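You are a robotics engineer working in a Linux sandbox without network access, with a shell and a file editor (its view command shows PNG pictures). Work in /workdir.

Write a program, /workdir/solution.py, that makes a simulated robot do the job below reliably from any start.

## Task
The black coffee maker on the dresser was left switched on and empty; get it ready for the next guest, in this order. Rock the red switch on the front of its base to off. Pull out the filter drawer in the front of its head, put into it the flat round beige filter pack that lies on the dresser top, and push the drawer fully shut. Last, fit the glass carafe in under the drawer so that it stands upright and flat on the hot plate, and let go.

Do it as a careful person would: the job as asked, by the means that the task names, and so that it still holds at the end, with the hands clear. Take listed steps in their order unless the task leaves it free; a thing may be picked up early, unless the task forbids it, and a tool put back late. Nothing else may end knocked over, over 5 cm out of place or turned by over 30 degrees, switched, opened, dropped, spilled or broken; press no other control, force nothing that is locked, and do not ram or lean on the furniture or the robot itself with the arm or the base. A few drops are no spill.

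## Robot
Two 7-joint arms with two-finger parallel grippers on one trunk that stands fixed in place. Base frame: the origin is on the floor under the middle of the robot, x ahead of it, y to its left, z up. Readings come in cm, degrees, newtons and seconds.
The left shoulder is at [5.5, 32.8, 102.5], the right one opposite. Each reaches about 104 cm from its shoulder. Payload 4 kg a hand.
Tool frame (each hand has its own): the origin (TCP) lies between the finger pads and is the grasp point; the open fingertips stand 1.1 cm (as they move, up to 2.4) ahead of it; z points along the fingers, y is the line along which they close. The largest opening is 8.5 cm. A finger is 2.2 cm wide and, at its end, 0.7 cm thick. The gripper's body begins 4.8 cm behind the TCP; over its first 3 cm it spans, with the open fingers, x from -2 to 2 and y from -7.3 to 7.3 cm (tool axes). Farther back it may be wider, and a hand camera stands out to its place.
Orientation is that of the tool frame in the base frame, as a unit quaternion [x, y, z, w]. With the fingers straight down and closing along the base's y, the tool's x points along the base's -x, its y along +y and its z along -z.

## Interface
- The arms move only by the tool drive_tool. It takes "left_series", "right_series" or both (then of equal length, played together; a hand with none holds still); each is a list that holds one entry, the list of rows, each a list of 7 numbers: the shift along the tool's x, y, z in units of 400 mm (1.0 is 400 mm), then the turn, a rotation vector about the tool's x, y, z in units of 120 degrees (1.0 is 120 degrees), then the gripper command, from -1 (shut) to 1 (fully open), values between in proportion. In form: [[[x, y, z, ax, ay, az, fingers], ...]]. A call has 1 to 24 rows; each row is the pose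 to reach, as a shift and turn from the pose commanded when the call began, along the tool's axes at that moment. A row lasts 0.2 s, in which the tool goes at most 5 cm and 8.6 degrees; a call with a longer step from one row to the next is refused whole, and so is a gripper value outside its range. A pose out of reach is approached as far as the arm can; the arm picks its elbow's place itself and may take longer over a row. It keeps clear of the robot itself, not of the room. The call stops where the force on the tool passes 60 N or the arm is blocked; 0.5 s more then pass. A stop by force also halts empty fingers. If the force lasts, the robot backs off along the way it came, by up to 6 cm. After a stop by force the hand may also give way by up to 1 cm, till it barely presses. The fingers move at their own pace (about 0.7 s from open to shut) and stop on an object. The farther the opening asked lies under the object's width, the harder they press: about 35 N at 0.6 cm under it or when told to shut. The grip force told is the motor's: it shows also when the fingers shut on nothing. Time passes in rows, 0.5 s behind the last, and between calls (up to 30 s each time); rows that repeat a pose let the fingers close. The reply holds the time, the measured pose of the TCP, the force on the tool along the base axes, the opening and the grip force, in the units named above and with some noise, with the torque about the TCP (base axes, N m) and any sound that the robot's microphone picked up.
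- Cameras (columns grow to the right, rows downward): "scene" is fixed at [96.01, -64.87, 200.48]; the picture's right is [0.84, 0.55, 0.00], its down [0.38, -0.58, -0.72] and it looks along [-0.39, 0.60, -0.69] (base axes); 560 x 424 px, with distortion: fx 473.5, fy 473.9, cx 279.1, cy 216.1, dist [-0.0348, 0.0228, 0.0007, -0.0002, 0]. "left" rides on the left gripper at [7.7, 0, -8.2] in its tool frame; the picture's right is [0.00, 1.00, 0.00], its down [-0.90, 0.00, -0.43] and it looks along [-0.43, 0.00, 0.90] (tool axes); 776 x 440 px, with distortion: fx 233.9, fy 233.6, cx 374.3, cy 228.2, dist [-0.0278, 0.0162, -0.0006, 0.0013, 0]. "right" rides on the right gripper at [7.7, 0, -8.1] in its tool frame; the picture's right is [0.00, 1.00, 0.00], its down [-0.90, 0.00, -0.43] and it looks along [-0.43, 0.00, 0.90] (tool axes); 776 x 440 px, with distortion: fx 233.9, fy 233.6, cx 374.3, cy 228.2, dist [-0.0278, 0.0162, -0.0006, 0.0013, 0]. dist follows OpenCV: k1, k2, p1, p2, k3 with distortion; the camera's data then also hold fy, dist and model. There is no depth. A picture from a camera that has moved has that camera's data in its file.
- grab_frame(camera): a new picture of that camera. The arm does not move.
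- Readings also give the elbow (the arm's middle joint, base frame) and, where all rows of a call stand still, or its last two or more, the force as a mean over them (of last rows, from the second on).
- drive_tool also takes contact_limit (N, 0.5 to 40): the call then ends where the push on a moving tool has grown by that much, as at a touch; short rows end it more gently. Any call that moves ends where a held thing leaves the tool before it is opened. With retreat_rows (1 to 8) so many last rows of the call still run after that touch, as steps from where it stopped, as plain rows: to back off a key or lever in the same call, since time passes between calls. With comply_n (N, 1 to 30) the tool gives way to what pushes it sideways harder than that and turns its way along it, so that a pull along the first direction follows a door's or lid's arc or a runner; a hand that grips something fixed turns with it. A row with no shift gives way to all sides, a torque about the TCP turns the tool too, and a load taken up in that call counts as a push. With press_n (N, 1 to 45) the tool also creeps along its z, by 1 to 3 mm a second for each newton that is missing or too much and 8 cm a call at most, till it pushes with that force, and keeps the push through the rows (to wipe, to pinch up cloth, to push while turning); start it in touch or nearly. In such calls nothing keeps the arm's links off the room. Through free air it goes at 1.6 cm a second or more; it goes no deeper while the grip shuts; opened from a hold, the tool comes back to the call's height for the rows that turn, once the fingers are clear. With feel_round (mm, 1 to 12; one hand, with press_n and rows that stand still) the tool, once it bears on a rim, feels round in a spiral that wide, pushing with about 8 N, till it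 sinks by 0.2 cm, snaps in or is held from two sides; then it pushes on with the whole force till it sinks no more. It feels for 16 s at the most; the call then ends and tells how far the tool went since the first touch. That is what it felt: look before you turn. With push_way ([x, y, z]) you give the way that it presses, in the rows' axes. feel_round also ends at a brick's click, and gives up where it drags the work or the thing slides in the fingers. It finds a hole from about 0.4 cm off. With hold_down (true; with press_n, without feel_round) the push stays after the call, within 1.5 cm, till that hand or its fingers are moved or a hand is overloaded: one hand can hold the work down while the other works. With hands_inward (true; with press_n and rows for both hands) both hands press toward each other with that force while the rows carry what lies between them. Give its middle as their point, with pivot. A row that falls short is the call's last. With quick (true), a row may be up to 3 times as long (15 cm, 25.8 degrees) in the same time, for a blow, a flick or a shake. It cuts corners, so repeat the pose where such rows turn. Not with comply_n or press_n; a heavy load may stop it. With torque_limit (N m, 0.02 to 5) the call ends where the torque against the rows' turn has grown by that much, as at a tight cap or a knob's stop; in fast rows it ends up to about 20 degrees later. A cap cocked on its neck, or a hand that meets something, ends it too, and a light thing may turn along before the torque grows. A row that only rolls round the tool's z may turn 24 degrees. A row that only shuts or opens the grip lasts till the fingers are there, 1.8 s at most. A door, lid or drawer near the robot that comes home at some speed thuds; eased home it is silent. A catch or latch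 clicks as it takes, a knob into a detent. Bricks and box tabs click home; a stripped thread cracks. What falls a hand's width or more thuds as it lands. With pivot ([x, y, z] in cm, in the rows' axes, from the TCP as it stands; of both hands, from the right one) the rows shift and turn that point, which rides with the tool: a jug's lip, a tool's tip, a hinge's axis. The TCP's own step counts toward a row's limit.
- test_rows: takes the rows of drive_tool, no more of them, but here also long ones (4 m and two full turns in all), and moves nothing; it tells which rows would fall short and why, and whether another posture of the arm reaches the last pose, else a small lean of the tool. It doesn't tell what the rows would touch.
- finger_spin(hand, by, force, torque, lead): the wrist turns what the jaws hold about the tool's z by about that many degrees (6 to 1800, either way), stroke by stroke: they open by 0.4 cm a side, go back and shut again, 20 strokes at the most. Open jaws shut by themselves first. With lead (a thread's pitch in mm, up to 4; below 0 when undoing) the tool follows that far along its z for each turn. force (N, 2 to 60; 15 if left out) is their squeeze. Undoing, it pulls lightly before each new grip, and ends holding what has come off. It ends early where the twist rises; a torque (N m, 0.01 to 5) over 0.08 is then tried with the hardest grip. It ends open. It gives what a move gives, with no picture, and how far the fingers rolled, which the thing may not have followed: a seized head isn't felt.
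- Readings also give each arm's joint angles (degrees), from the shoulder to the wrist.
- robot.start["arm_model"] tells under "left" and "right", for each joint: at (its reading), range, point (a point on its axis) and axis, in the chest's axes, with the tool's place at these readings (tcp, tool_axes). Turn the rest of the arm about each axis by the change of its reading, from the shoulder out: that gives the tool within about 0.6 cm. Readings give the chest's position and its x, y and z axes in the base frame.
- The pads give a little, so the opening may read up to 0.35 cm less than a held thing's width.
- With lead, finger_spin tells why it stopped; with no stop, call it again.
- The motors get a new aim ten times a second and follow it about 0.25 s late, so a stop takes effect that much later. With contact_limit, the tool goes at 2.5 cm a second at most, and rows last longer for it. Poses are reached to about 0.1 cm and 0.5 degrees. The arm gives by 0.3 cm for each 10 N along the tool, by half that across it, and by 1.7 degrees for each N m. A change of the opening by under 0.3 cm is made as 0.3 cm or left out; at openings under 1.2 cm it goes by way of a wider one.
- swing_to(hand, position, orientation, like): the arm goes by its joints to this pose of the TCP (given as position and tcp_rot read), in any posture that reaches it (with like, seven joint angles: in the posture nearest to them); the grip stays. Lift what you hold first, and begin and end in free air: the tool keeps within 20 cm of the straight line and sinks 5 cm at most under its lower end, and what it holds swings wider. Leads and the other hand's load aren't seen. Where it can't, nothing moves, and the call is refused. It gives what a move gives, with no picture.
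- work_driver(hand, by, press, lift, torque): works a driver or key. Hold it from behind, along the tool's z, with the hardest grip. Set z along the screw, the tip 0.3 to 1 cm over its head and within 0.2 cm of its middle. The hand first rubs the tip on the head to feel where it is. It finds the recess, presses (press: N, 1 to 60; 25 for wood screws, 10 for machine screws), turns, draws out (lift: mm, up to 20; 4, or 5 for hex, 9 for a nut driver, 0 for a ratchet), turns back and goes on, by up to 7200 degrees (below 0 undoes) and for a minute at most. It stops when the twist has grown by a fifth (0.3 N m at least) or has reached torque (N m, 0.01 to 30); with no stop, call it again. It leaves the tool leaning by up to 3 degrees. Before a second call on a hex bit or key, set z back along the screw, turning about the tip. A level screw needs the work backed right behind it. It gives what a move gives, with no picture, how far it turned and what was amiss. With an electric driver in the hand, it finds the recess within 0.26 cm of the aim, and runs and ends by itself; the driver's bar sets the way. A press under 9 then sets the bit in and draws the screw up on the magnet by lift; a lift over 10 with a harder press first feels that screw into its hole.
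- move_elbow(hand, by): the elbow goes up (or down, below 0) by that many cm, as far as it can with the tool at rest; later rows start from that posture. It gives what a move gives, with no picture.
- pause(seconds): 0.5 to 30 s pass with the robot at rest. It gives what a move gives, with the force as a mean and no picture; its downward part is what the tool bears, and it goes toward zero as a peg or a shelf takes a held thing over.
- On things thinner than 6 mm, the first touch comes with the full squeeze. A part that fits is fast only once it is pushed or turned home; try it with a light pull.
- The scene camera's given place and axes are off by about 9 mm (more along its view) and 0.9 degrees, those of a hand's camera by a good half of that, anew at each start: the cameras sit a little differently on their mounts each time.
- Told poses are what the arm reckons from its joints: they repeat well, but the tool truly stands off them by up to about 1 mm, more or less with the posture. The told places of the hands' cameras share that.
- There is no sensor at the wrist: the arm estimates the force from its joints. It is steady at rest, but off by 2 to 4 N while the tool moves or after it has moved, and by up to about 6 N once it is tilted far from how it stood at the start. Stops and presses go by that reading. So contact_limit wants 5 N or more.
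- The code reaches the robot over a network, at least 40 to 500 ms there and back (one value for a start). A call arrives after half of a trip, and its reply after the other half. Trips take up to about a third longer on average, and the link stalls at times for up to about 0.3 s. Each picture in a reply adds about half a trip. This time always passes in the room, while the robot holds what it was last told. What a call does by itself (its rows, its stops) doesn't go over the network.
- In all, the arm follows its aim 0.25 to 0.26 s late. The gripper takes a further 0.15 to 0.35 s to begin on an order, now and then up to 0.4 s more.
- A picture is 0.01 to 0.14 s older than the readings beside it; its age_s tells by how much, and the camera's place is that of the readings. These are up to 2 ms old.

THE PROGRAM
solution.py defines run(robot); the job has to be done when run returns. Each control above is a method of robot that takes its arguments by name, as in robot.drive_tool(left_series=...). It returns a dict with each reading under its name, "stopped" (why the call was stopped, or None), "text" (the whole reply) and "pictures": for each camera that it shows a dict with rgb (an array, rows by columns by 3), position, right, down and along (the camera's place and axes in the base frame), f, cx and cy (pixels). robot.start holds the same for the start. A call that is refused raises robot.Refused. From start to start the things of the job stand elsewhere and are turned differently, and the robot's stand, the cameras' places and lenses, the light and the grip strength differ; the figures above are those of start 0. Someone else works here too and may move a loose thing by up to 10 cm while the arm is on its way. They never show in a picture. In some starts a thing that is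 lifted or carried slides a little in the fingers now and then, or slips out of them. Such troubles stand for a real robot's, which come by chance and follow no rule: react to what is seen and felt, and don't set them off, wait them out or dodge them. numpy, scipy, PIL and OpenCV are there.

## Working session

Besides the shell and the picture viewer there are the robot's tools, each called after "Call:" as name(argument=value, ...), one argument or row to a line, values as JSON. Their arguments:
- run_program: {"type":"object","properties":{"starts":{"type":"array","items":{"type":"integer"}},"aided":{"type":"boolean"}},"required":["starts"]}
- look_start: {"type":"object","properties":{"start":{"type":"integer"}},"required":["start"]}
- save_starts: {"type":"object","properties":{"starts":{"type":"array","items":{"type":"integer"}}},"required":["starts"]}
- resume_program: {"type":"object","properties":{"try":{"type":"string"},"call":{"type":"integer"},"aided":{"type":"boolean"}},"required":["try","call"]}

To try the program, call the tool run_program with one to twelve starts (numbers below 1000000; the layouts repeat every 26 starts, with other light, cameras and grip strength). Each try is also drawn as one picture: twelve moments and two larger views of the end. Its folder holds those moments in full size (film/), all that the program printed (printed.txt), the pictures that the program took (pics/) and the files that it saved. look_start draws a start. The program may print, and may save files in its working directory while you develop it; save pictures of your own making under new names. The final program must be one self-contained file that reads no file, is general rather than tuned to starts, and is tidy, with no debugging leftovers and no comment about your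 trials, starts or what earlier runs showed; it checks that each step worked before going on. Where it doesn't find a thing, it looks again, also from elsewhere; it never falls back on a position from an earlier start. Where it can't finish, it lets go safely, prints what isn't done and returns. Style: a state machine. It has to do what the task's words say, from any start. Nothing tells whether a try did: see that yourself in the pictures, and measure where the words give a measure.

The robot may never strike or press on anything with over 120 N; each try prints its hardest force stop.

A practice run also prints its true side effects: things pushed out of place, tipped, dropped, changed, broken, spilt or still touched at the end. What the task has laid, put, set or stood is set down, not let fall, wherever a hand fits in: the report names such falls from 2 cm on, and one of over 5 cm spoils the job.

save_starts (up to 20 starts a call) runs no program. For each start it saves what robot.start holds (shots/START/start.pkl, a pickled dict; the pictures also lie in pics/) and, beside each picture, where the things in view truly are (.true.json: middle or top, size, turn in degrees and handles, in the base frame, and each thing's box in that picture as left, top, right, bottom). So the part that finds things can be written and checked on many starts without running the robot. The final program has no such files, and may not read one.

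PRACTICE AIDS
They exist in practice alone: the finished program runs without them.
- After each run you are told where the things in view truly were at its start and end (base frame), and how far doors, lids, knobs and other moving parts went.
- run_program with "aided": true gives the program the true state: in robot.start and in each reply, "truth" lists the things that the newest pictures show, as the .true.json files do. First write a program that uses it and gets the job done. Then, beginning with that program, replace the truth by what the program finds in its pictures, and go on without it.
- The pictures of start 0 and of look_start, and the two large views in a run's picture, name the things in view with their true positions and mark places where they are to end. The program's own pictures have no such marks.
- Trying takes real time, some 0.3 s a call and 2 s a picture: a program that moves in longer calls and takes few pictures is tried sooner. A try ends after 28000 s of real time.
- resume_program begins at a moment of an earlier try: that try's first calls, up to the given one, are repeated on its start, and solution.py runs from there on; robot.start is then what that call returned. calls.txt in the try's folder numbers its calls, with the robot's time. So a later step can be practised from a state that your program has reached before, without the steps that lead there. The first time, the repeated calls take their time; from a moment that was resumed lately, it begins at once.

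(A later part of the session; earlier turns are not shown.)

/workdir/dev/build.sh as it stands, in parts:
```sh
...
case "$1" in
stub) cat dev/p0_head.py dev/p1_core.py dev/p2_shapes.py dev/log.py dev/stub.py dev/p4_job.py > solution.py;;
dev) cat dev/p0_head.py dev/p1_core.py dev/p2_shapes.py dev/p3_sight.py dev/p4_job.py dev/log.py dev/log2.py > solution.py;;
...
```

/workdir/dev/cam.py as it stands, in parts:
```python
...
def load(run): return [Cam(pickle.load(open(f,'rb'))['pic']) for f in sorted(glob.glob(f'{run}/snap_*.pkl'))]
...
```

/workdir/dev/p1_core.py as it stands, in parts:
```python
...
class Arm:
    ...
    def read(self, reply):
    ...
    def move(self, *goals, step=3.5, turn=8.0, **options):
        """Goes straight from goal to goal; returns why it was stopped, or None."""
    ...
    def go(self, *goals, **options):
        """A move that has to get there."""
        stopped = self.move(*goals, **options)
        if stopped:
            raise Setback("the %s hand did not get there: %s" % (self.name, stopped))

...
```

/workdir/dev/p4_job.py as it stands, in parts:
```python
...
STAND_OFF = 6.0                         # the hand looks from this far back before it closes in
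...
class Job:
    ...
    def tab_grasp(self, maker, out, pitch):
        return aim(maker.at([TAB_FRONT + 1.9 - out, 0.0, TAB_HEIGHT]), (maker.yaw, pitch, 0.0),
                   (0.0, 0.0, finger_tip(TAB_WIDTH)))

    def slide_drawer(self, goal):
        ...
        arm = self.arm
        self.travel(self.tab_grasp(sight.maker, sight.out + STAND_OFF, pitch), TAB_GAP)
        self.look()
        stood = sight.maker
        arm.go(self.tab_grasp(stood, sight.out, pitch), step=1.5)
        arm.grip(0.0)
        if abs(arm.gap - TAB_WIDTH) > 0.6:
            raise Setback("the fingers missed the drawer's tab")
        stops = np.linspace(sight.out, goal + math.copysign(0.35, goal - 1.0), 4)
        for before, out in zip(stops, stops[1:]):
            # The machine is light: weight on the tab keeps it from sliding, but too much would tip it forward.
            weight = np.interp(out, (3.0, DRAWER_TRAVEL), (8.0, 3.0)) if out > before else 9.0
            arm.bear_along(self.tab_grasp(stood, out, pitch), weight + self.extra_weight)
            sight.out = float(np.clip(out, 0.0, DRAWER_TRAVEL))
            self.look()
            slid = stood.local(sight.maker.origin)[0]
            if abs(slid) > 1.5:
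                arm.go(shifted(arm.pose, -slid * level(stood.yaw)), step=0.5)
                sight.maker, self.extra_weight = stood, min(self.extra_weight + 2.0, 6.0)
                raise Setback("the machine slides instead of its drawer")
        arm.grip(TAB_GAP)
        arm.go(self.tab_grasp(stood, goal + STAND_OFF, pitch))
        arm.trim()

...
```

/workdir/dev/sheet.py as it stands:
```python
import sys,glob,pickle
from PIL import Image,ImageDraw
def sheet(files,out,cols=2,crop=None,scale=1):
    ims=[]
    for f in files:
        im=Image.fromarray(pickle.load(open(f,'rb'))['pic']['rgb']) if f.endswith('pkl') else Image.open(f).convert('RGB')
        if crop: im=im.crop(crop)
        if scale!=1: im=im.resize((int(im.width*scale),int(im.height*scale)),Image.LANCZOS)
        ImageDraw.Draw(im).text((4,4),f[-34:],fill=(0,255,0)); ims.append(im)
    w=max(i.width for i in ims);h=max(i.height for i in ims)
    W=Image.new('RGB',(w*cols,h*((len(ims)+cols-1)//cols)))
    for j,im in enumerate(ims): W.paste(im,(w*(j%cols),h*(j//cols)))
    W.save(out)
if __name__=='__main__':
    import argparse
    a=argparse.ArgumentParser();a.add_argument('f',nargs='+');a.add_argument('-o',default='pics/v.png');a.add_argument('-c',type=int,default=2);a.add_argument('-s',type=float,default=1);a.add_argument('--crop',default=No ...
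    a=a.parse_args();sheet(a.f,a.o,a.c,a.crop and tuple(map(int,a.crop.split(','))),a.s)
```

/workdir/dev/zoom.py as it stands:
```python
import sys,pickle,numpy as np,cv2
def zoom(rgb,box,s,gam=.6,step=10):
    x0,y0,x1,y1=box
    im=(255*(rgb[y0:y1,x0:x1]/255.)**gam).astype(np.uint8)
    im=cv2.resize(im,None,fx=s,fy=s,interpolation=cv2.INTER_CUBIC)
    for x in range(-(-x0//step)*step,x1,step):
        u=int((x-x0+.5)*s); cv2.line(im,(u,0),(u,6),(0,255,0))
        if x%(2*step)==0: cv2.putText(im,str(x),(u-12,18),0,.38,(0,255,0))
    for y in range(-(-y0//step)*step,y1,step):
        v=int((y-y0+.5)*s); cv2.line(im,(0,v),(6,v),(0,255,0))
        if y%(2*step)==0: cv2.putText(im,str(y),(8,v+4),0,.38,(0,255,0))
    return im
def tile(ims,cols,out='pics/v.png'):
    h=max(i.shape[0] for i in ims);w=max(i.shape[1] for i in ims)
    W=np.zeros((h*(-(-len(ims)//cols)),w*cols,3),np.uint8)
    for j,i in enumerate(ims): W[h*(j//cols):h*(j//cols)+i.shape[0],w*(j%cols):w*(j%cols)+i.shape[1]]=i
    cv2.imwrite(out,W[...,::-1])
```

```bash
cd /workdir; grep -n "bear_along\|slide_drawer" runs/020_start10/log.txt | cut -c1-330 | head -50; grep -n -B6 -A6 "left the tool" runs/020_start24/log.txt | cut -c1-250
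```

```text
38:l  52.8 travel<slide_drawer    [59.53, -0.41, 127.68, 0.0, 21.1, 0.0] F[-2.1, 0.7, -3.2] g6.99 q[11, 27, -67, 82, 93, 77, -88] e[24, 30, 140] 
39:l  54.0 travel<slide_drawer    [58.83, 1.55, 132.63, -0.07, 11.77, 0.07] F[-3.5, 1.0, -3.3] g6.99 q[8, 21, -66, 87, 98, 73, -92] e[21, 32, 142] 
41:TRUTH slide_drawer maker [ 72.8   1.5 115. ] 0.0 0 sw -12.0 dr 0.0 pack [-13.6   9.7   0. ] 0 car [ -3.96 -21.5    0.  ] 148.0 0
42:l  56.9 slide_drawer<open_drawer [64.86, 1.56, 132.61, 0.0, 11.93, 0.0] F[-4.8, 0.6, -4.6] g6.99 q[5, 32, -74, 80, 108, 76, -87] e[28, 32, 139] 
43:l  59.2 grip<slide_drawer      [64.83, 1.56, 132.63, -0.07, 11.93, 0.07] F[-4.2, -0.4, -4.8] g5.02 q[5, 32, -74, 80, 108, 76, -87] e[28, 32, 139] 
44:l  61.4 bear_along<slide_drawer [61.38, 1.6, 132.59, 0.0, 10.8, 0.0] F[-0.4, -0.1, 8.0] g5.02 q[4, 28, -75, 85, 107, 78, -91] e[26, 33, 140] 
45:TRUTH slide_drawer maker [ 72.7   1.5 115. ] 0.0 0 sw -12.0 dr 3.41 pack [-13.5   9.7   0. ] 0 car [ -3.86 -21.5    0.  ] 148.0 0
46:l  63.7 bear_along<slide_drawer [58.06, 1.58, 132.6, 0.0, 11.03, 0.0] F[1.5, 3.4, 4.7] g5.02 q[4, 25, -76, 89, 104, 80, -93] e[23, 33, 141] 
47:TRUTH slide_drawer maker [ 72.7   1.5 115. ] 0.0 0 sw -12.0 dr 6.68 pack [-13.5   9.7   0. ] 0 car [ -3.86 -21.5    0.  ] 148.0 0
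48:l  66.0 bear_along<slide_drawer [54.67, 1.6, 132.5, -0.09, 11.2, -0.09] F[1.7, 0.3, 3.3] g5.02 q[5, 22, -77, 92, 101, 82, -95] e[21, 33, 142] 
49:TRUTH slide_drawer maker [ 72.6   1.5 115.1] 0.0 1 sw -12.0 dr 9.86 pack [-13.4   9.7  -0.1] 0 car [ -3.76 -21.5   -0.1 ] 148.0 0
50:l  68.8 grip<slide_drawer      [54.8, 1.61, 132.58, 0.0, 11.28, 0.0] F[-2.2, 0.4, -3.1] g7.03 q[5, 22, -77, 91, 101, 82, -94] e[21, 33, 142] 
51:l  70.0 slide_drawer<open_drawer [48.8, 1.54, 132.28, -0.02, 11.93, -0.16] F[-3.7, 2.1, -2.5] g7.03 q[6, 17, -80, 95, 96, 86, -98] e[18, 33, 143] 
90:l 118.5 travel<slide_drawer    [58.66, 2.69, 139.26, -40.01, 42.43, -0.01] F[-4.1, -0.3, -3.3] g6.99 q[-4, 33, -96, 38, 60, 87, -10] e[29, 36, 138] 
91:l 119.5 travel<slide_drawer    [55.86, 2.45, 139.52, -34.99, 39.9, 0.08] F[-1.1, 1.4, -1.5] g6.99 q[-11, 28, -95, 49, 57, 81, -20] e[25, 38, 140] 
92:l 120.7 travel<slide_drawer    [54.9, 2.34, 138.59, -29.93, 35.84, 0.14] F[-1.8, -0.1, -1.5] g6.99 q[-18, 25, -97, 60, 57, 73, -30] e[22, 40, 141] 
93:l 121.9 travel<slide_drawer    [53.96, 2.16, 137.56, -25.11, 31.9, 0.13] F[-0.8, -0.4, -2.2] g6.99 q[-24, 21, -98, 70, 59, 66, -41] e[19, 40, 142] 
95:l 124.3 travel<slide_drawer    [52.94, 1.99, 136.62, -19.92, 27.89, 0.26] F[-0.8, 0.6, -3.0] g6.99 q[-24, 22, -103, 77, 72, 68, -56] e[19, 40, 142] 
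96:l 125.7 travel<slide_drawer    [51.96, 1.89, 135.61, -15.34, 24.14, 0.13] F[-4.7, 1.1, -2.8] g6.99 q[-24, 18, -101, 83, 76, 66, -66] e[17, 39, 143] 
98:l 128.2 travel<slide_drawer    [50.97, 1.65, 134.68, -10.05, 20.04, 0.04] F[-1.5, 1.8, -2.8] g6.99 q[-14, 22, -101, 88, 90, 78, -79] e[20, 38, 142] 
99:l 129.3 travel<slide_drawer    [49.98, 1.55, 133.67, -5.08, 16.19, -0.07] F[-2.1, 2.0, -2.8] g6.99 q[-6, 19, -92, 91, 92, 81, -88] e[19, 36, 142] 
100:l 130.5 travel<slide_drawer    [48.98, 1.35, 132.63, 0.02, 12.18, 0.16] F[-4.3, 0.9, -3.8] g6.99 q[6, 19, -81, 94, 97, 88, -96] e[19, 33, 142] 
101:TRUTH slide_drawer maker [ 72.8   1.4 115. ] 0.0 0 sw -12.0 dr 9.92 pack [-9.6  0.2 14.7] 0 car [ -3.96 -21.4    0.  ] 148.0 0
102:l 132.2 slide_drawer<shut_drawer [55.01, 1.42, 132.66, -0.06, 12.34, 0.24] F[-5.3, 2.7, -3.3] g6.99 q[5, 24, -79, 90, 101, 84, -93] e[22, 33, 141] 
103:l 134.5 grip<slide_drawer      [54.99, 1.41, 132.67, 0.02, 12.18, 0.16] F[-6.1, 2.6, -2.9] g5.02 q[5, 24, -79, 90, 101, 84, -93] e[22, 33, 141] 
104:l 136.7 bear_along<slide_drawer [57.95, 1.4, 132.61, 0.09, 11.03, 0.09] F[-7.9, 3.9, 10.5] g5.02 q[5, 26, -76, 88, 104, 81, -92] e[24, 33, 141] 
105:TRUTH slide_drawer maker [ 72.8   1.4 115. ] 0.0 0 sw -12.0 dr 6.97 pack [-6.6  0.1 14.7] 0 car [ -3.96 -21.4    0.  ] 148.0 0
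106:l 139.0 bear_along<slide_drawer [61.44, 1.38, 132.61, 0.09, 11.03, 0.09] F[-7.9, 1.8, 9.4] g5.02 q[5, 28, -74, 85, 106, 78, -90] e[25, 32, 140] 
107:TRUTH slide_drawer maker [ 72.9   1.4 115. ] 0.0 0 sw -12.0 dr 3.55 pack [-3.3  0.1 14.7] 0 car [ -4.06 -21.4    0.  ] 148.0 0
108:l 141.3 bear_along<slide_drawer [64.8, 1.38, 132.6, 0.0, 11.03, 0.0] F[-8.4, 2.1, 8.4] g5.02 q[6, 31, -72, 81, 108, 75, -88] e[27, 32, 139] 
109:TRUTH slide_drawer maker [ 72.9   1.4 115. ] 0.0 0 sw -12.0 dr 0.22 pack [ 0.1  0.1 14.7] 0 car [ -4.06 -21.4    0.  ] 148.0 0
110:l 143.7 grip<slide_drawer      [64.82, 1.38, 132.6, 0.0, 11.03, 0.0] F[-4.3, 1.5, -4.7] g7.03 q[6, 31, -72, 81, 108, 75, -88] e[27, 32, 139] 
111:l 144.9 slide_drawer<shut_drawer [58.89, 1.44, 131.43, 0.02, 12.09, 0.16] F[-4.0, 2.1, -2.9] g7.03 q[5, 26, -75, 88, 104, 80, -93] e[24, 32, 140] 
112:l 145.9 travel<slide_drawer    [58.74, 1.34, 132.67, 0.09, 12.18, 0.09] F[-3.3, 1.2, -3.3] g7.03 q[5, 26, -75, 86, 103, 80, -91] e[24, 32, 141] 
113:TRUTH slide_drawer maker [ 72.9   1.4 115. ] 0.0 0 sw -12.0 dr 0.21 pack [ 0.1  0.1 14.7] 0 car [ -4.06 -21.4    0.  ] 148.0 0
114:l 147.9 slide_drawer<shut_drawer [64.8, 1.42, 132.65, 0.09, 12.18, 0.09] F[-2.9, 0.8, -4.2] g7.03 q[6, 31, -72, 80, 107, 75, -87] e[27, 32, 139] 
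115:l 149.6 grip<slide_drawer      [64.75, 1.4, 132.68, 0.02, 12.09, 0.16] F[-2.9, 2.2, -5.3] g5.02 q[6, 31, -72, 80, 106, 75, -87] e[27, 32, 139] 
116:l 150.6 bear_along<slide_drawer [64.74, 1.4, 132.64, 0.09, 11.2, 0.09] F[-3.7, 0.6, 7.5] g5.02 q[6, 31, -72, 81, 108, 75, -88] e[27, 32, 139] 
117:TRUTH slide_drawer maker [ 72.9   1.4 115. ] 0.0 0 sw -12.0 dr 0.2 pack [ 0.1  0.1 14.7] 0 car [ -4.06 -21.4    0.  ] 148.0 0
118:l 151.7 bear_along<slide_drawer [64.74, 1.41, 132.63, 0.0, 10.87, 0.0] F[-4.7, 1.2, 7.4] g5.02 q[6, 31, -71, 81, 108, 75, -89] e[27, 32, 139] 
119:TRUTH slide_drawer maker [ 72.9   1.4 115. ] 0.0 0 sw -12.0 dr 0.2 pack [ 0.1  0.1 14.7] 0 car [ -4.06 -21.4    0.  ] 148.0 0
120:l 152.8 bear_along<slide_drawer [64.87, 1.4, 132.61, 0.16, 10.87, 0.02] F[-7.1, 2.7, 9.1] g5.02 q[6, 31, -71, 81, 108, 75, -89] e[27, 32, 139] 
121:TRUTH slide_drawer maker [ 72.9   1.4 115. ] 0.0 0 sw -12.0 dr 0.1 pack [ 0.2  0.1 14.7] 0 car [ -4.06 -21.4    0.  ] 148.0 0
122:l 155.3 grip<slide_drawer      [64.88, 1.41, 132.61, 0.16, 10.87, 0.02] F[-4.3, 0.7, -5.1] g7.03 q[6, 30, -71, 81, 108, 75, -89] e[27, 32, 139] 
123:l 156.5 slide_drawer<shut_drawer [58.93, 1.42, 131.44, -0.07, 11.77, 0.07] F[-2.9, 1.0, -4.2] g7.03 q[5, 26, -74, 88, 104, 79, -93] e[24, 32, 141] 
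124:l 157.6 travel<slide_drawer    [58.89, 1.41, 132.59, -0.04, 12.18, -0.33] F[-3.1, 2.0, -5.9] g7.03 q[5, 26, -74, 86, 103, 79, -91] e[24, 32, 141] 
125:TRUTH slide_drawer maker [ 72.9   1.4 115. ] 0.0 0 sw -12.0 dr 0.09 pack [ 0.3  0.1 14.7] 0 car [ -4.06 -21.4    0.  ] 148.0 0
126:l 159.5 slide_drawer<shut_drawer [64.95, 1.4, 132.55, -0.04, 12.18, -0.33] F[-2.9, 1.6, -2.1] g7.03 q[6, 31, -72, 80, 106, 75, -87] e[27, 32, 139] 
127:l 161.2 grip<slide_drawer      [64.93, 1.41, 132.57, 0.06, 12.18, -0.24] F[-1.8, 1.7, -2.0] g5.02 q[6, 31, -72, 80, 106, 75, -87] e[27, 32, 139] 
128:l 162.2 bear_along<slide_drawer [64.91, 1.4, 132.54, 0.06, 11.36, -0.24] F[-0.3, 1.8, 7.8] g5.02 q[6, 31, -71, 80, 107, 75, -88] e[27, 32, 139] 
66-l  93.4 take_pack<load_pack    [67.19, 14.94, 118.34, -19.93, 30.46, -0.02] F[-0.6, 1.4, -0.5] g8.53 q[-40, 36, -89, 97, 84, 40, -59] e[24, 49, 137] 
67-l  95.1 feel<take_pack         [67.62, 14.72, 117.4, -19.92, 30.31, 0.01] F[-0.1, 1.9, -0.6] g8.53 q[-39, 37, -88, 97, 87, 40, -61] e[25, 49, 136] 
68-l  97.4 feel<take_pack         [67.65, 14.77, 116.47, -19.85, 30.3, -0.06] F[-0.2, 1.4, 1.9] g8.53 q[-39, 37, -87, 99, 89, 39, -63] e[25, 49, 136] 
69-l  98.5 take_pack<load_pack    [67.64, 14.8, 116.9, -19.85, 30.3, -0.06] F[-0.5, 1.6, -1.5] g8.53 q[-39, 37, -87, 98, 88, 39, -62] e[25, 49, 136] 
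70-l 100.7 grip<take_pack         [67.62, 14.8, 116.94, -19.92, 30.31, 0.01] F[-0.7, 1.7, -1.3] g6.96 q[-39, 37, -87, 98, 88, 39, -62] e[24, 49, 136] 
71-l 102.0 take_pack<load_pack    [67.62, 14.77, 117.73, -19.92, 30.31, 0.01] F[-0.2, 1.0, -1.9] g6.96 q[-39, 37, -88, 97, 86, 40, -60] e[24, 49, 137] 
72:l 104.3 carry<lower_pack       [65.96, 15.37, 124.76, -28.28, 31.16, -0.24] F[0.6, 1.3, -0.9] g6.32 q[-44, 41, -102, 87, 70, 48, -34] e[25, 53, 135] stopped in row 5 (left hand): the held thing left the tool; the commanded pose is now the measured
73-l 106.0 let_go<attempt         [61.45, 17.8, 127.84, -28.18, 31.34, -0.17] F[0.3, 1.1, -0.7] g6.35 q[-54, 39, -112, 89, 64, 52, -31] e[20, 55, 136] 
74-TRUTH search maker [ 82.7   6.5 115. ] 0.0 0 sw -12.0 dr 10.0 pack [-16.1   8.7   0. ] 0 car [ -0.8  -30.66   0.  ] -122.0 0
75-l 108.4 grip<travel            [61.45, 17.82, 127.85, -28.18, 31.34, -0.17] F[0.3, 1.2, -0.6] g8.53 q[-54, 39, -112, 89, 64, 52, -31] e[20, 55, 136] 
76-l 109.7 travel<close_in        [58.67, 18.07, 130.02, -19.84, 30.08, 0.24] F[0.2, 0.9, -1.6] g8.53 q[-59, 31, -115, 91, 65, 53, -42] e[16, 52, 139] 
77-TRUTH close_in maker [ 82.7   6.5 115. ] 0.0 0 sw -12.0 dr 10.0 pack [-16.1   8.7   0. ] 0 car [ -0.8  -30.66   0.  ] -122.0 0
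78-l 111.5 travel<close_in        [59.91, 17.62, 124.98, -19.91, 30.09, 0.3] F[-0.2, 2.2, -0.2] g8.53 q[-59, 31, -109, 98, 70, 44, -48] e[16, 52, 139] 
```

```bash
cd /workdir; for s in 3 6 7 9 24; do grep -A2 "bear_along" runs/020_start$s/log.txt | grep -v TRUTH | cut -c1-130 | sed -n '3,5p;9,12p'; echo; done; grep -n "drive_tool" runs/020_start10/calls.txt | sed -n 86,92p | cut -c1-600
```

```text
l  67.6 bear_along<slide_drawer [54.75, 1.55, 132.61, -0.18, 11.93, -0.18] F[3.6, 2.3, 4.9] g4.99 q[4, 22, -78, 91, 100, 82, -94] 
l  70.0 grip<slide_drawer      [54.75, 1.56, 132.61, -0.18, 11.93, -0.18] F[-0.6, 2.8, 1.0] g7.05 q[4, 22, -77, 91, 100, 82, -94] 
--
l 147.0 grip<slide_drawer      [64.78, 1.45, 132.58, 0.07, 11.2, -0.07] F[-3.1, 3.3, 1.1] g7.05 q[6, 31, -72, 81, 108, 76, -88] e[

l  91.9 bear_along<slide_drawer [64.66, 1.54, 132.62, -0.16, 12.02, -0.02] F[6.6, -2.0, 2.4] g5.00 q[11, 24, -56, 81, 99, 66, -89]
l  94.7 grip<slide_drawer      [64.49, 1.51, 132.63, 0.0, 12.02, 0.0] F[2.0, -1.2, 2.6] g7.04 q[11, 24, -56, 81, 98, 66, -89] e[22
--
l 188.1 grip<slide_drawer      [74.78, 1.47, 132.74, 0.0, 11.2, 0.0] F[4.1, 0.7, 3.0] g7.04 q[8, 40, -69, 66, 112, 68, -79] e[32, 

l  79.8 bear_along<slide_drawer [59.65, 6.53, 132.6, -0.26, 11.77, -0.11] F[0.9, 0.4, 4.3] g5.00 q[-10, 23, -82, 93, 102, 73, -92]
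l  82.7 grip<slide_drawer      [59.63, 6.54, 132.6, -0.26, 11.77, -0.11] F[-1.9, 0.2, -0.3] g7.05 q[-10, 23, -82, 93, 102, 73, -92
--
l 176.9 grip<slide_drawer      [69.68, 6.52, 132.61, 0.09, 11.12, 0.09] F[-3.0, 0.2, -0.9] g7.05 q[-5, 34, -78, 81, 111, 71, -84] 

l  89.2 bear_along<slide_drawer [54.66, 11.47, 132.57, -0.09, 11.61, -0.09] F[3.8, -2.0, 2.7] g5.00 q[-37, 18, -105, 103, 97, 70, 
l  91.9 grip<slide_drawer      [54.65, 11.46, 132.57, -0.09, 11.7, -0.09] F[1.4, -1.0, 0.7] g7.04 q[-37, 18, -105, 102, 97, 70, -9
--
l 194.9 grip<slide_drawer      [64.64, 11.38, 132.6, -0.02, 11.45, -0.16] F[0.5, -2.3, 0.0] g7.04 q[-20, 32, -93, 92, 110, 73, -87

l  70.7 bear_along<slide_drawer [64.73, 6.59, 132.58, -0.09, 11.77, -0.09] F[3.2, 1.0, 2.3] g4.99 q[-2, 20, -62, 87, 98, 60, -91] 
l  73.3 grip<slide_drawer      [64.72, 6.58, 132.58, -0.09, 11.77, -0.09] F[-0.1, 0.7, -1.5] g7.05 q[-2, 20, -62, 87, 98, 60, -91]
--
l 174.6 grip<slide_drawer      [74.76, 6.49, 132.52, 0.02, 11.03, 0.16] F[-2.2, 0.5, -0.5] g7.05 q[-2, 37, -72, 73, 112, 65, -81] 

128:128 163.3 s drive_tool
130:130 164.4 s drive_tool
132:132 166.8 s drive_tool
133:133 168.0 s drive_tool
134:134 169.0 s drive_tool
136:136 170.9 s drive_tool
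137:137 172.7 s drive_tool
```

```bash
cd /workdir; for s in 3 6 7 9 24; do grep -A1 "grip<slide_drawer.*g7" runs/020_start$s/log.txt | cut -c1-110 ; echo; done; grep -rn "press_n\|bear" dev/e*.py | head
```

```text
l  70.0 grip<slide_drawer      [54.75, 1.56, 132.61, -0.18, 11.93, -0.18] F[-0.6, 2.8, 1.0] g7.05 q[4, 22, -77
l  71.3 slide_drawer<open_drawer [48.84, 1.5, 132.56, -0.35, 11.77, -0.2] F[-2.4, 2.8, 0.4] g7.05 q[6, 17, -80
--
l 147.0 grip<slide_drawer      [64.78, 1.45, 132.58, 0.07, 11.2, -0.07] F[-3.1, 3.3, 1.1] g7.05 q[6, 31, -72, 
l 148.2 slide_drawer<shut_drawer [58.75, 1.55, 131.97, -0.07, 12.02, 0.07] F[-1.8, 3.3, 1.1] g7.05 q[4, 26, -7

l  94.7 grip<slide_drawer      [64.49, 1.51, 132.63, 0.0, 12.02, 0.0] F[2.0, -1.2, 2.6] g7.04 q[11, 24, -56, 8
l  96.2 slide_drawer<open_drawer [58.88, 1.57, 132.72, -0.16, 12.02, -0.02] F[1.9, -1.1, 3.2] g7.04 q[12, 18, 
--
l 188.1 grip<slide_drawer      [74.78, 1.47, 132.74, 0.0, 11.2, 0.0] F[4.1, 0.7, 3.0] g7.04 q[8, 40, -69, 66, 
l 189.7 slide_drawer<shut_drawer [68.68, 1.51, 132.03, -0.02, 11.93, -0.16] F[4.1, -0.6, 3.4] g7.04 q[6, 34, -

l  82.7 grip<slide_drawer      [59.63, 6.54, 132.6, -0.26, 11.77, -0.11] F[-1.9, 0.2, -0.3] g7.05 q[-10, 23, -
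l  84.1 slide_drawer<open_drawer [53.84, 6.48, 132.33, -0.26, 11.77, -0.11] F[-1.8, 1.1, -1.1] g7.05 q[-14, 17
--
l 176.9 grip<slide_drawer      [69.68, 6.52, 132.61, 0.09, 11.12, 0.09] F[-3.0, 0.2, -0.9] g7.05 q[-5, 34, -78
l 178.4 slide_drawer<shut_drawer [63.6, 6.59, 131.73, 0.07, 12.18, -0.07] F[-2.5, 0.1, -0.7] g7.05 q[-8, 29, -

l  91.9 grip<slide_drawer      [54.65, 11.46, 132.57, -0.09, 11.7, -0.09] F[1.4, -1.0, 0.7] g7.04 q[-37, 18, -
l  93.3 slide_drawer<open_drawer [48.87, 11.5, 132.54, -0.02, 12.09, -0.16] F[0.2, -2.3, 0.7] g7.04 q[-43, 18,
--
l 194.9 grip<slide_drawer      [64.64, 11.38, 132.6, -0.02, 11.45, -0.16] F[0.5, -2.3, 0.0] g7.04 q[-20, 32, -
l 196.2 slide_drawer<shut_drawer [58.66, 11.45, 131.92, -0.02, 11.86, -0.16] F[1.2, -2.0, 0.0] g7.04 q[-26, 27

l  73.3 grip<slide_drawer      [64.72, 6.58, 132.58, -0.09, 11.77, -0.09] F[-0.1, 0.7, -1.5] g7.05 q[-2, 20, -
l  74.6 slide_drawer<open_drawer [58.85, 6.51, 132.3, -0.09, 11.77, -0.09] F[-1.9, 1.5, -0.7] g7.05 q[-3, 13, 
--
l 174.6 grip<slide_drawer      [74.76, 6.49, 132.52, 0.02, 11.03, 0.16] F[-2.2, 0.5, -0.5] g7.05 q[-2, 37, -72
l 175.9 slide_drawer<shut_drawer [68.7, 6.45, 131.69, 0.11, 12.09, 0.26] F[-0.8, 1.7, -0.2] g7.05 q[-5, 32, -7

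dev/e9.py:15:        st = a.move(g, step=.5, press_n=n, push_way=down.tolist())
```

```bash
cd /workdir; python - <<'E'
s=open('dev/p4_job.py').read()
s=s.replace("stops = np.linspace(sight.out, goal + math.copysign(0.35, goal - 1.0), 4)","stops = np.linspace(sight.out, goal + 0.35 if goal else -0.75, 4)")
s=s.replace("        arm.go(self.tab_grasp(stood, goal + STAND_OFF, pitch))\n","        arm.move(self.tab_grasp(stood, goal + STAND_OFF, pitch))\n")
open('dev/p4_job.py','w').write(s)
E
ls runs/020_start7 | grep snap | tr '\n' ' '; python dev/sheet.py runs/020_start7/snap_0[0-7]*.pkl -c 2
```

```text
snap_00_find_maker.pkl snap_01_find_maker.pkl snap_02_calibrate.pkl snap_03_calibrate.pkl snap_04_calibrate.pkl snap_05_switch_off.pkl snap_06_switch_off.pkl snap_07_switch_off.pkl snap_08_slide_drawer.pkl snap_09_slide_drawer.pkl snap_10_slide_drawer.pkl snap_11_slide_drawer.pkl snap_12_open_drawer.pkl snap_13_close_in.pkl snap_14_close_in.pkl snap_15_close_in.pkl snap_16_lower_pack.pkl snap_17_lower_pack.pkl snap_18_slide_drawer.pkl snap_19_slide_drawer.pkl snap_20_slide_drawer.pkl snap_21_slide_drawer.pkl snap_22_shut_drawer.pkl snap_23_close_in.pkl snap_24_close_in.pkl snap_25_close_in.pkl snap_26_slide_carafe_in.pkl snap_27_slide_carafe_in.pkl snap_28_slide_carafe_in.pkl snap_29_slide_carafe_in.pkl snap_30_slide_carafe_in.pkl snap_31_set_carafe_down.pkl 
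```

View /workdir/pics/v.png

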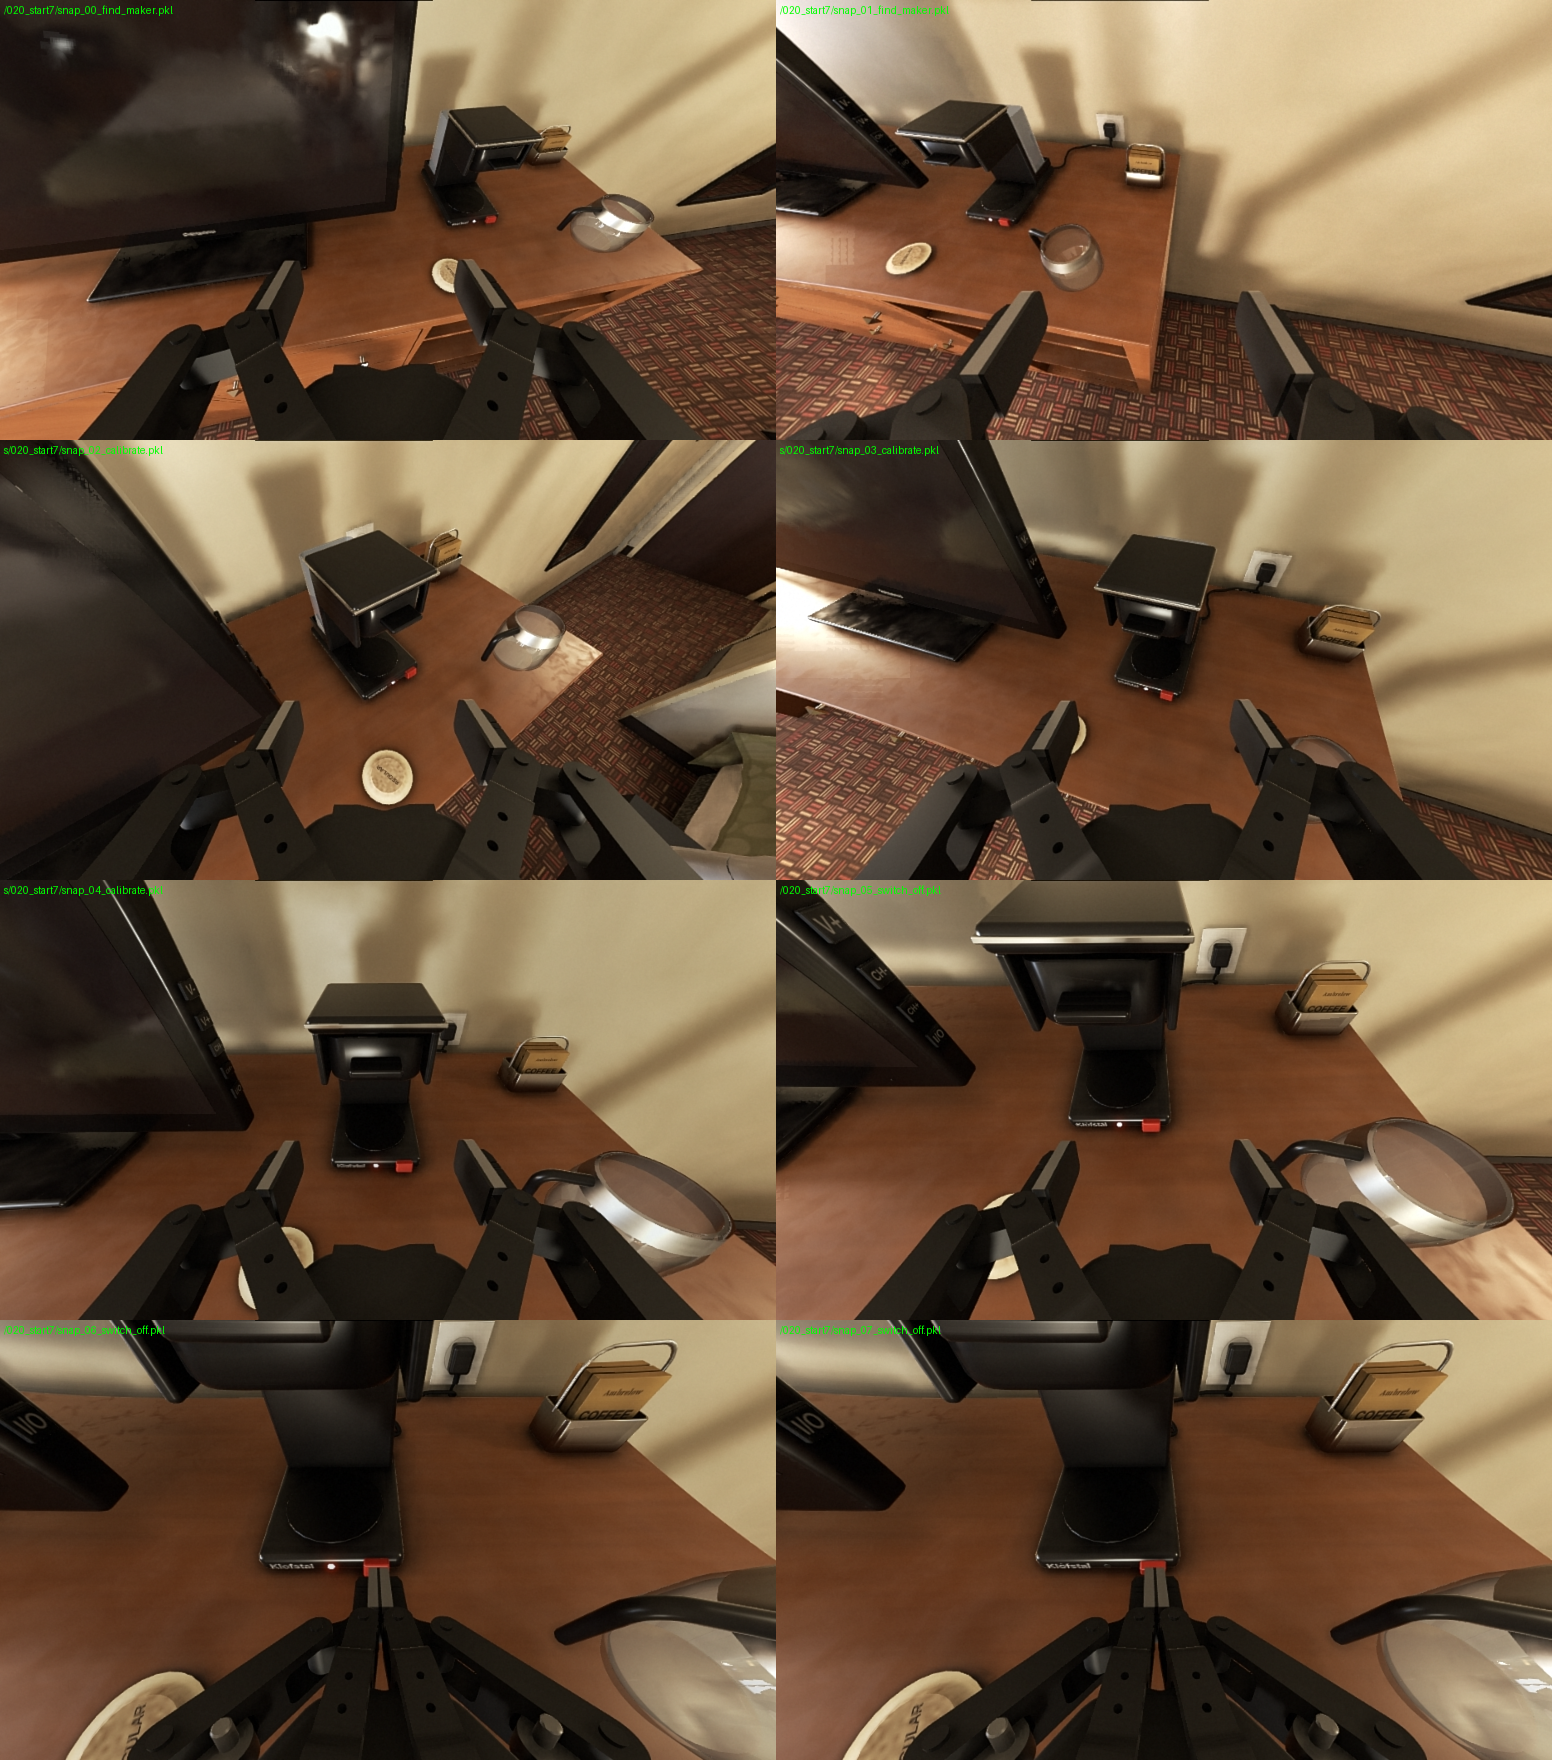

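```bash
cd /workdir; python dev/sheet.py runs/020_start7/snap_{08,10,12,13,15,16,17,18,21,22,23,25,26,28,30,31}*.pkl -c 3 -s 0.75
```

```text
(no output)
```

View /workdir/pics/v.png

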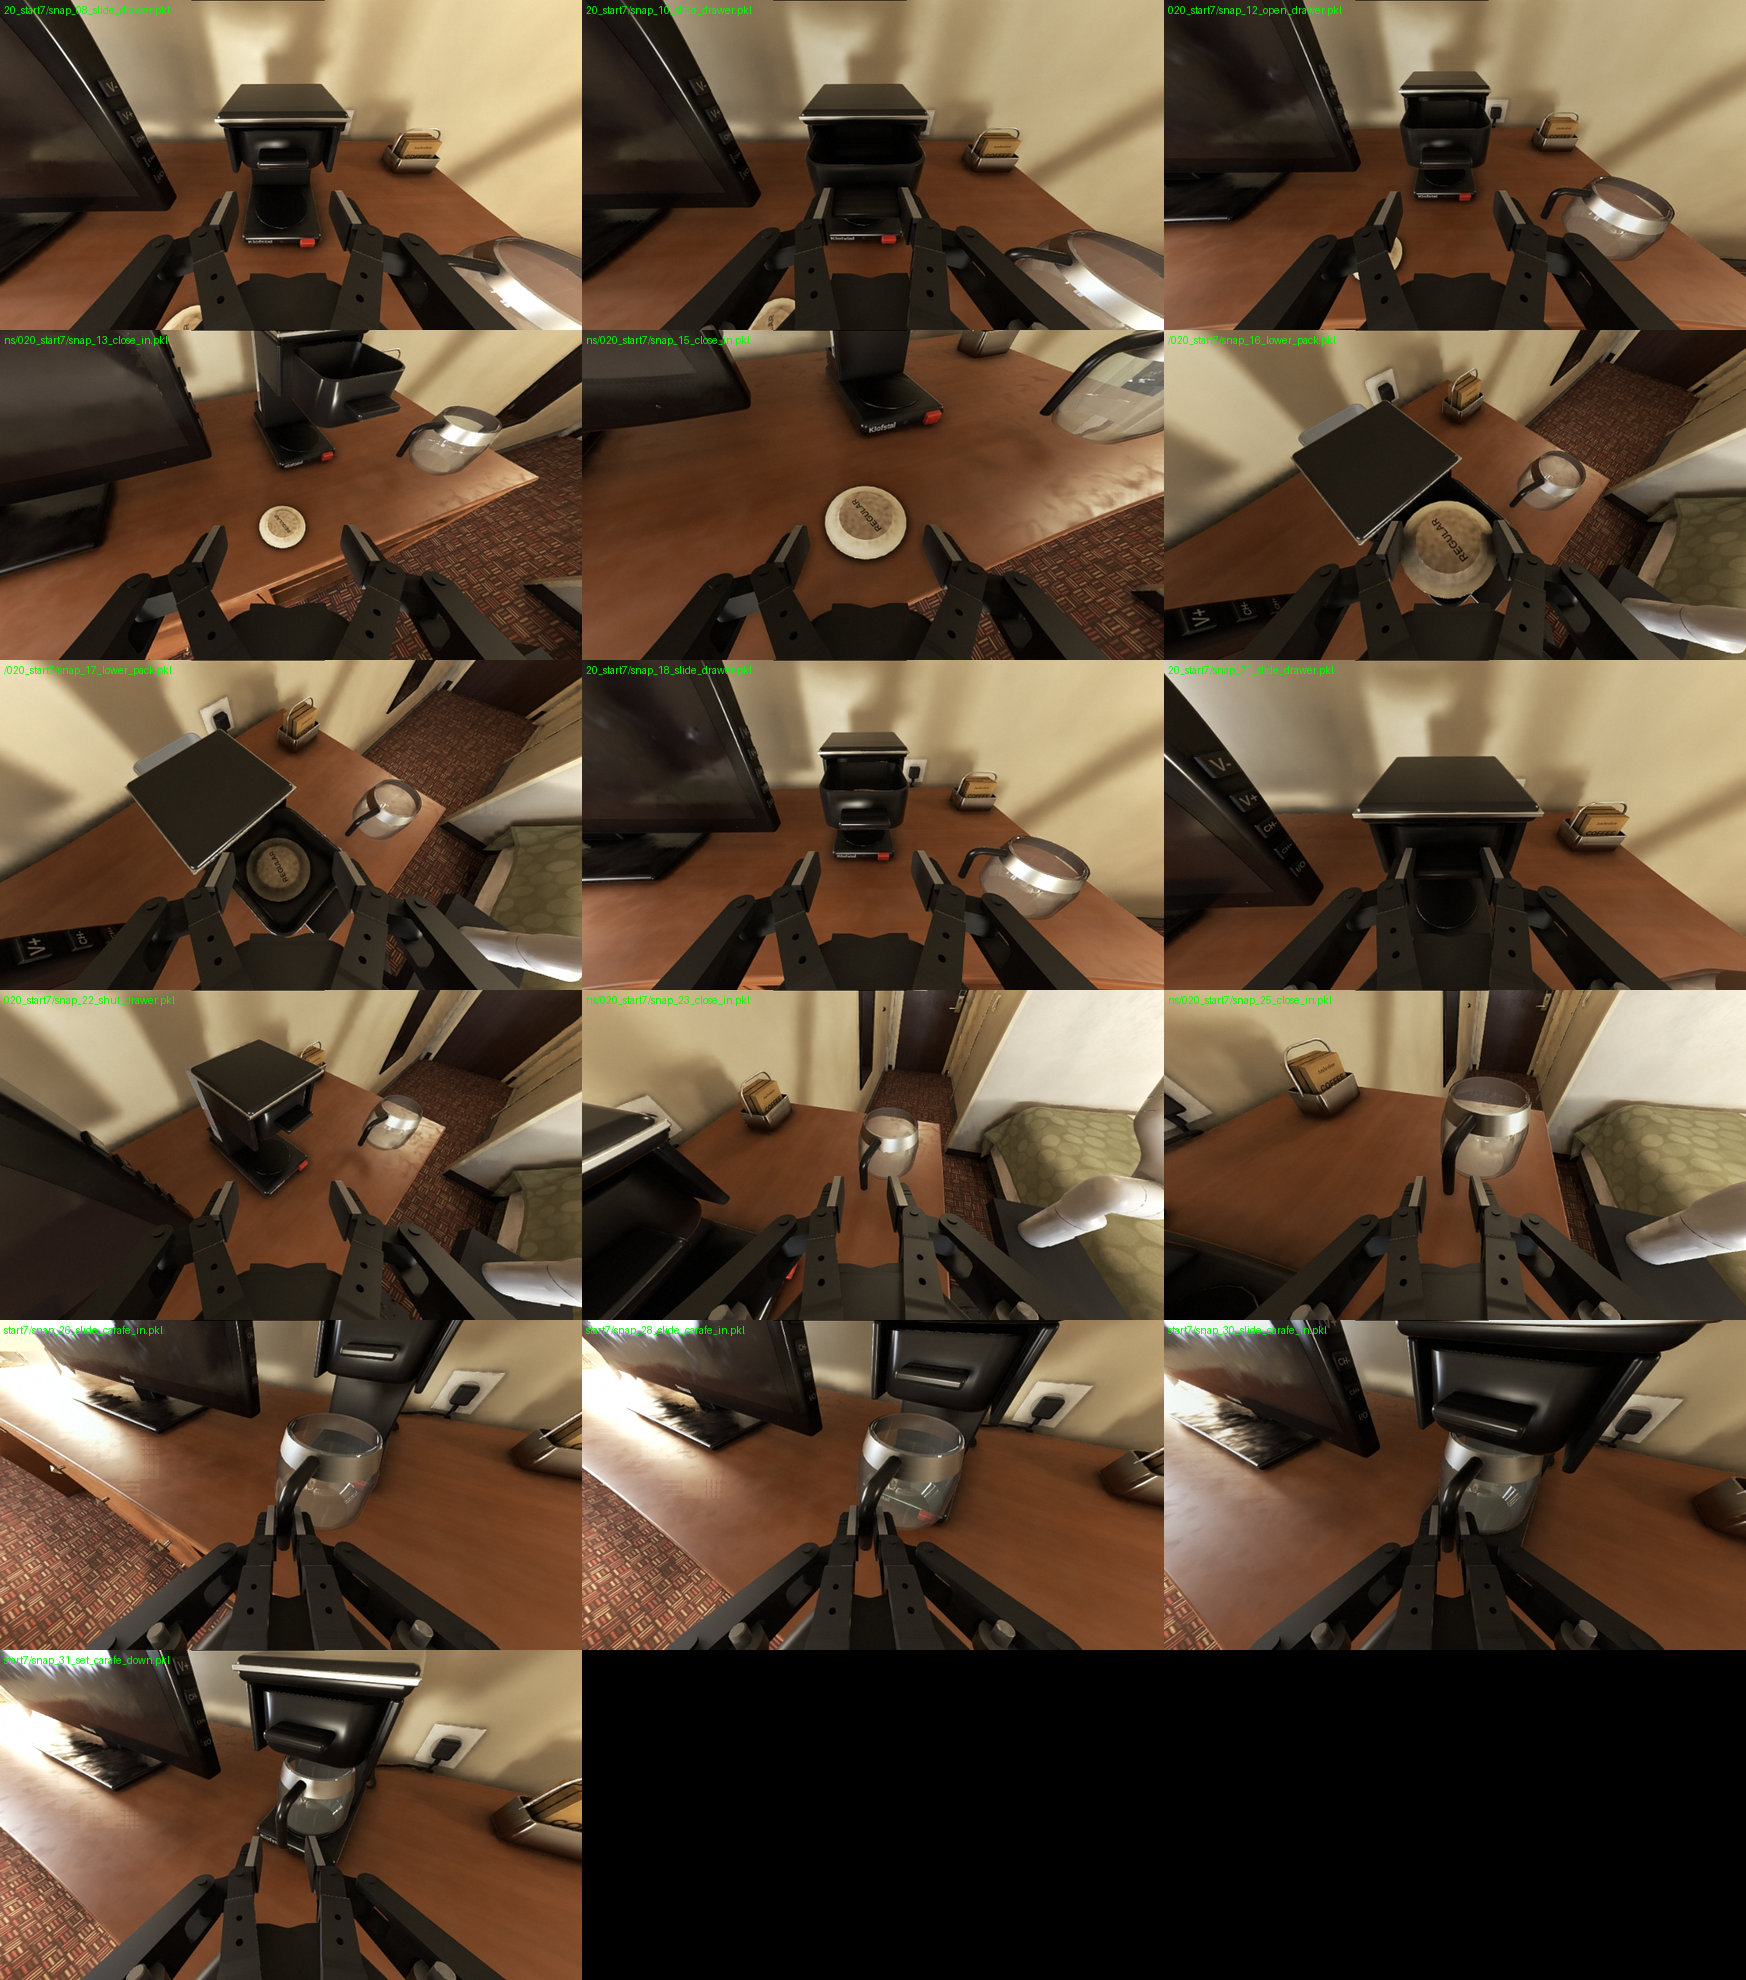

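```bash
cd /workdir; cat > /tmp/z.py <<'E'
import sys;sys.path.insert(0,'dev')
from zoom import *
import glob
L=lambda r,n:pickle.load(open(glob.glob(f'runs/{r}/snap_{n:02d}*')[0],'rb'))
ims=[zoom(L('020_start7',4)['pic']['rgb'],(220,245,380,365),5,.5),zoom(L('020_start3',4)['pic']['rgb'],(180,270,340,390),5,.5),zoom(L('020_start7',4)['pic']['rgb'],(295,90,455,210),5,.5),zoom(L('020_start7',4)['pic']['rgb'],(295,185,455,305),5,.5),zoom(L('020_start7',2)['pic']['rgb'],(290,80,450,200),5,.5),zoom(L('020_start7',2)['pic']['rgb'],(290,150,450,270),5,.5)]
tile(ims,2)
for r in ['020_start%d'%i for i in (3,6,7,9,10,24)]:
  for n in (0,1):
    d=L(r,n);p=d['pic']
    from scipy.spatial.transform import Rotation as R
    T=R.from_quat(d['quat']);print(r,d['cam'],T.inv().apply(np.array(p['position'])-d['position']).round(2),T.inv().apply(p['along']).round(3),p['f'],p['fy'],p['cx'],p['cy'],np.round(p['dist'],3),p['rgb'].shape)
E
python /tmp/z.py
```

```text
020_start3 left [ 7.8  -0.03 -8.2 ] [-0.431 -0.     0.902] 233.9 233.6 374.3 228.2 [-0.028  0.016 -0.001  0.001  0.   ] (440, 776, 3)
020_start3 right [ 7.66 -0.08 -8.21] [-0.43   0.001  0.903] 233.9 233.6 374.3 228.2 [-0.028  0.016 -0.001  0.001  0.   ] (440, 776, 3)
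020_start6 left [ 7.8   0.01 -8.35] [-0.424 -0.     0.906] 233.9 233.6 374.3 228.2 [-0.028  0.016 -0.001  0.001  0.   ] (440, 776, 3)
020_start6 right [ 7.65 -0.04 -8.19] [-0.429  0.001  0.903] 233.9 233.6 374.3 228.2 [-0.028  0.016 -0.001  0.001  0.   ] (440, 776, 3)
020_start7 left [ 7.53 -0.   -7.73] [-0.43   0.     0.903] 233.9 233.6 374.3 228.2 [-0.028  0.016 -0.001  0.001  0.   ] (440, 776, 3)
020_start7 right [ 7.67 -0.02 -8.2 ] [-0.431  0.001  0.902] 233.9 233.6 374.3 228.2 [-0.028  0.016 -0.001  0.001  0.   ] (440, 776, 3)
020_start9 left [ 7.79 -0.03 -8.24] [-0.431 -0.002  0.902] 233.9 233.6 374.3 228.2 [-0.028  0.016 -0.001  0.001  0.   ] (440, 776, 3)
020_start9 right [ 7.68 -0.04 -8.2 ] [-0.43  -0.003  0.903] 233.9 233.6 374.3 228.2 [-0.028  0.016 -0.001  0.001  0.   ] (440, 776, 3)
020_start10 left [ 7.79  0.02 -8.23] [-0.432 -0.001  0.902] 233.9 233.6 374.3 228.2 [-0.028  0.016 -0.001  0.001  0.   ] (440, 776, 3)
020_start10 right [ 7.67 -0.08 -8.23] [-0.431  0.001  0.903] 233.9 233.6 374.3 228.2 [-0.028  0.016 -0.001  0.001  0.   ] (440, 776, 3)
020_start24 left [ 7.77  0.01 -8.19] [-0.431 -0.003  0.903] 233.9 233.6 374.3 228.2 [-0.028  0.016 -0.001  0.001  0.   ] (440, 776, 3)
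020_start24 right [ 7.68 -0.07 -8.22] [-0.43   0.001  0.903] 233.9 233.6 374.3 228.2 [-0.028  0.016 -0.001  0.001  0.   ] (440, 776, 3)
```

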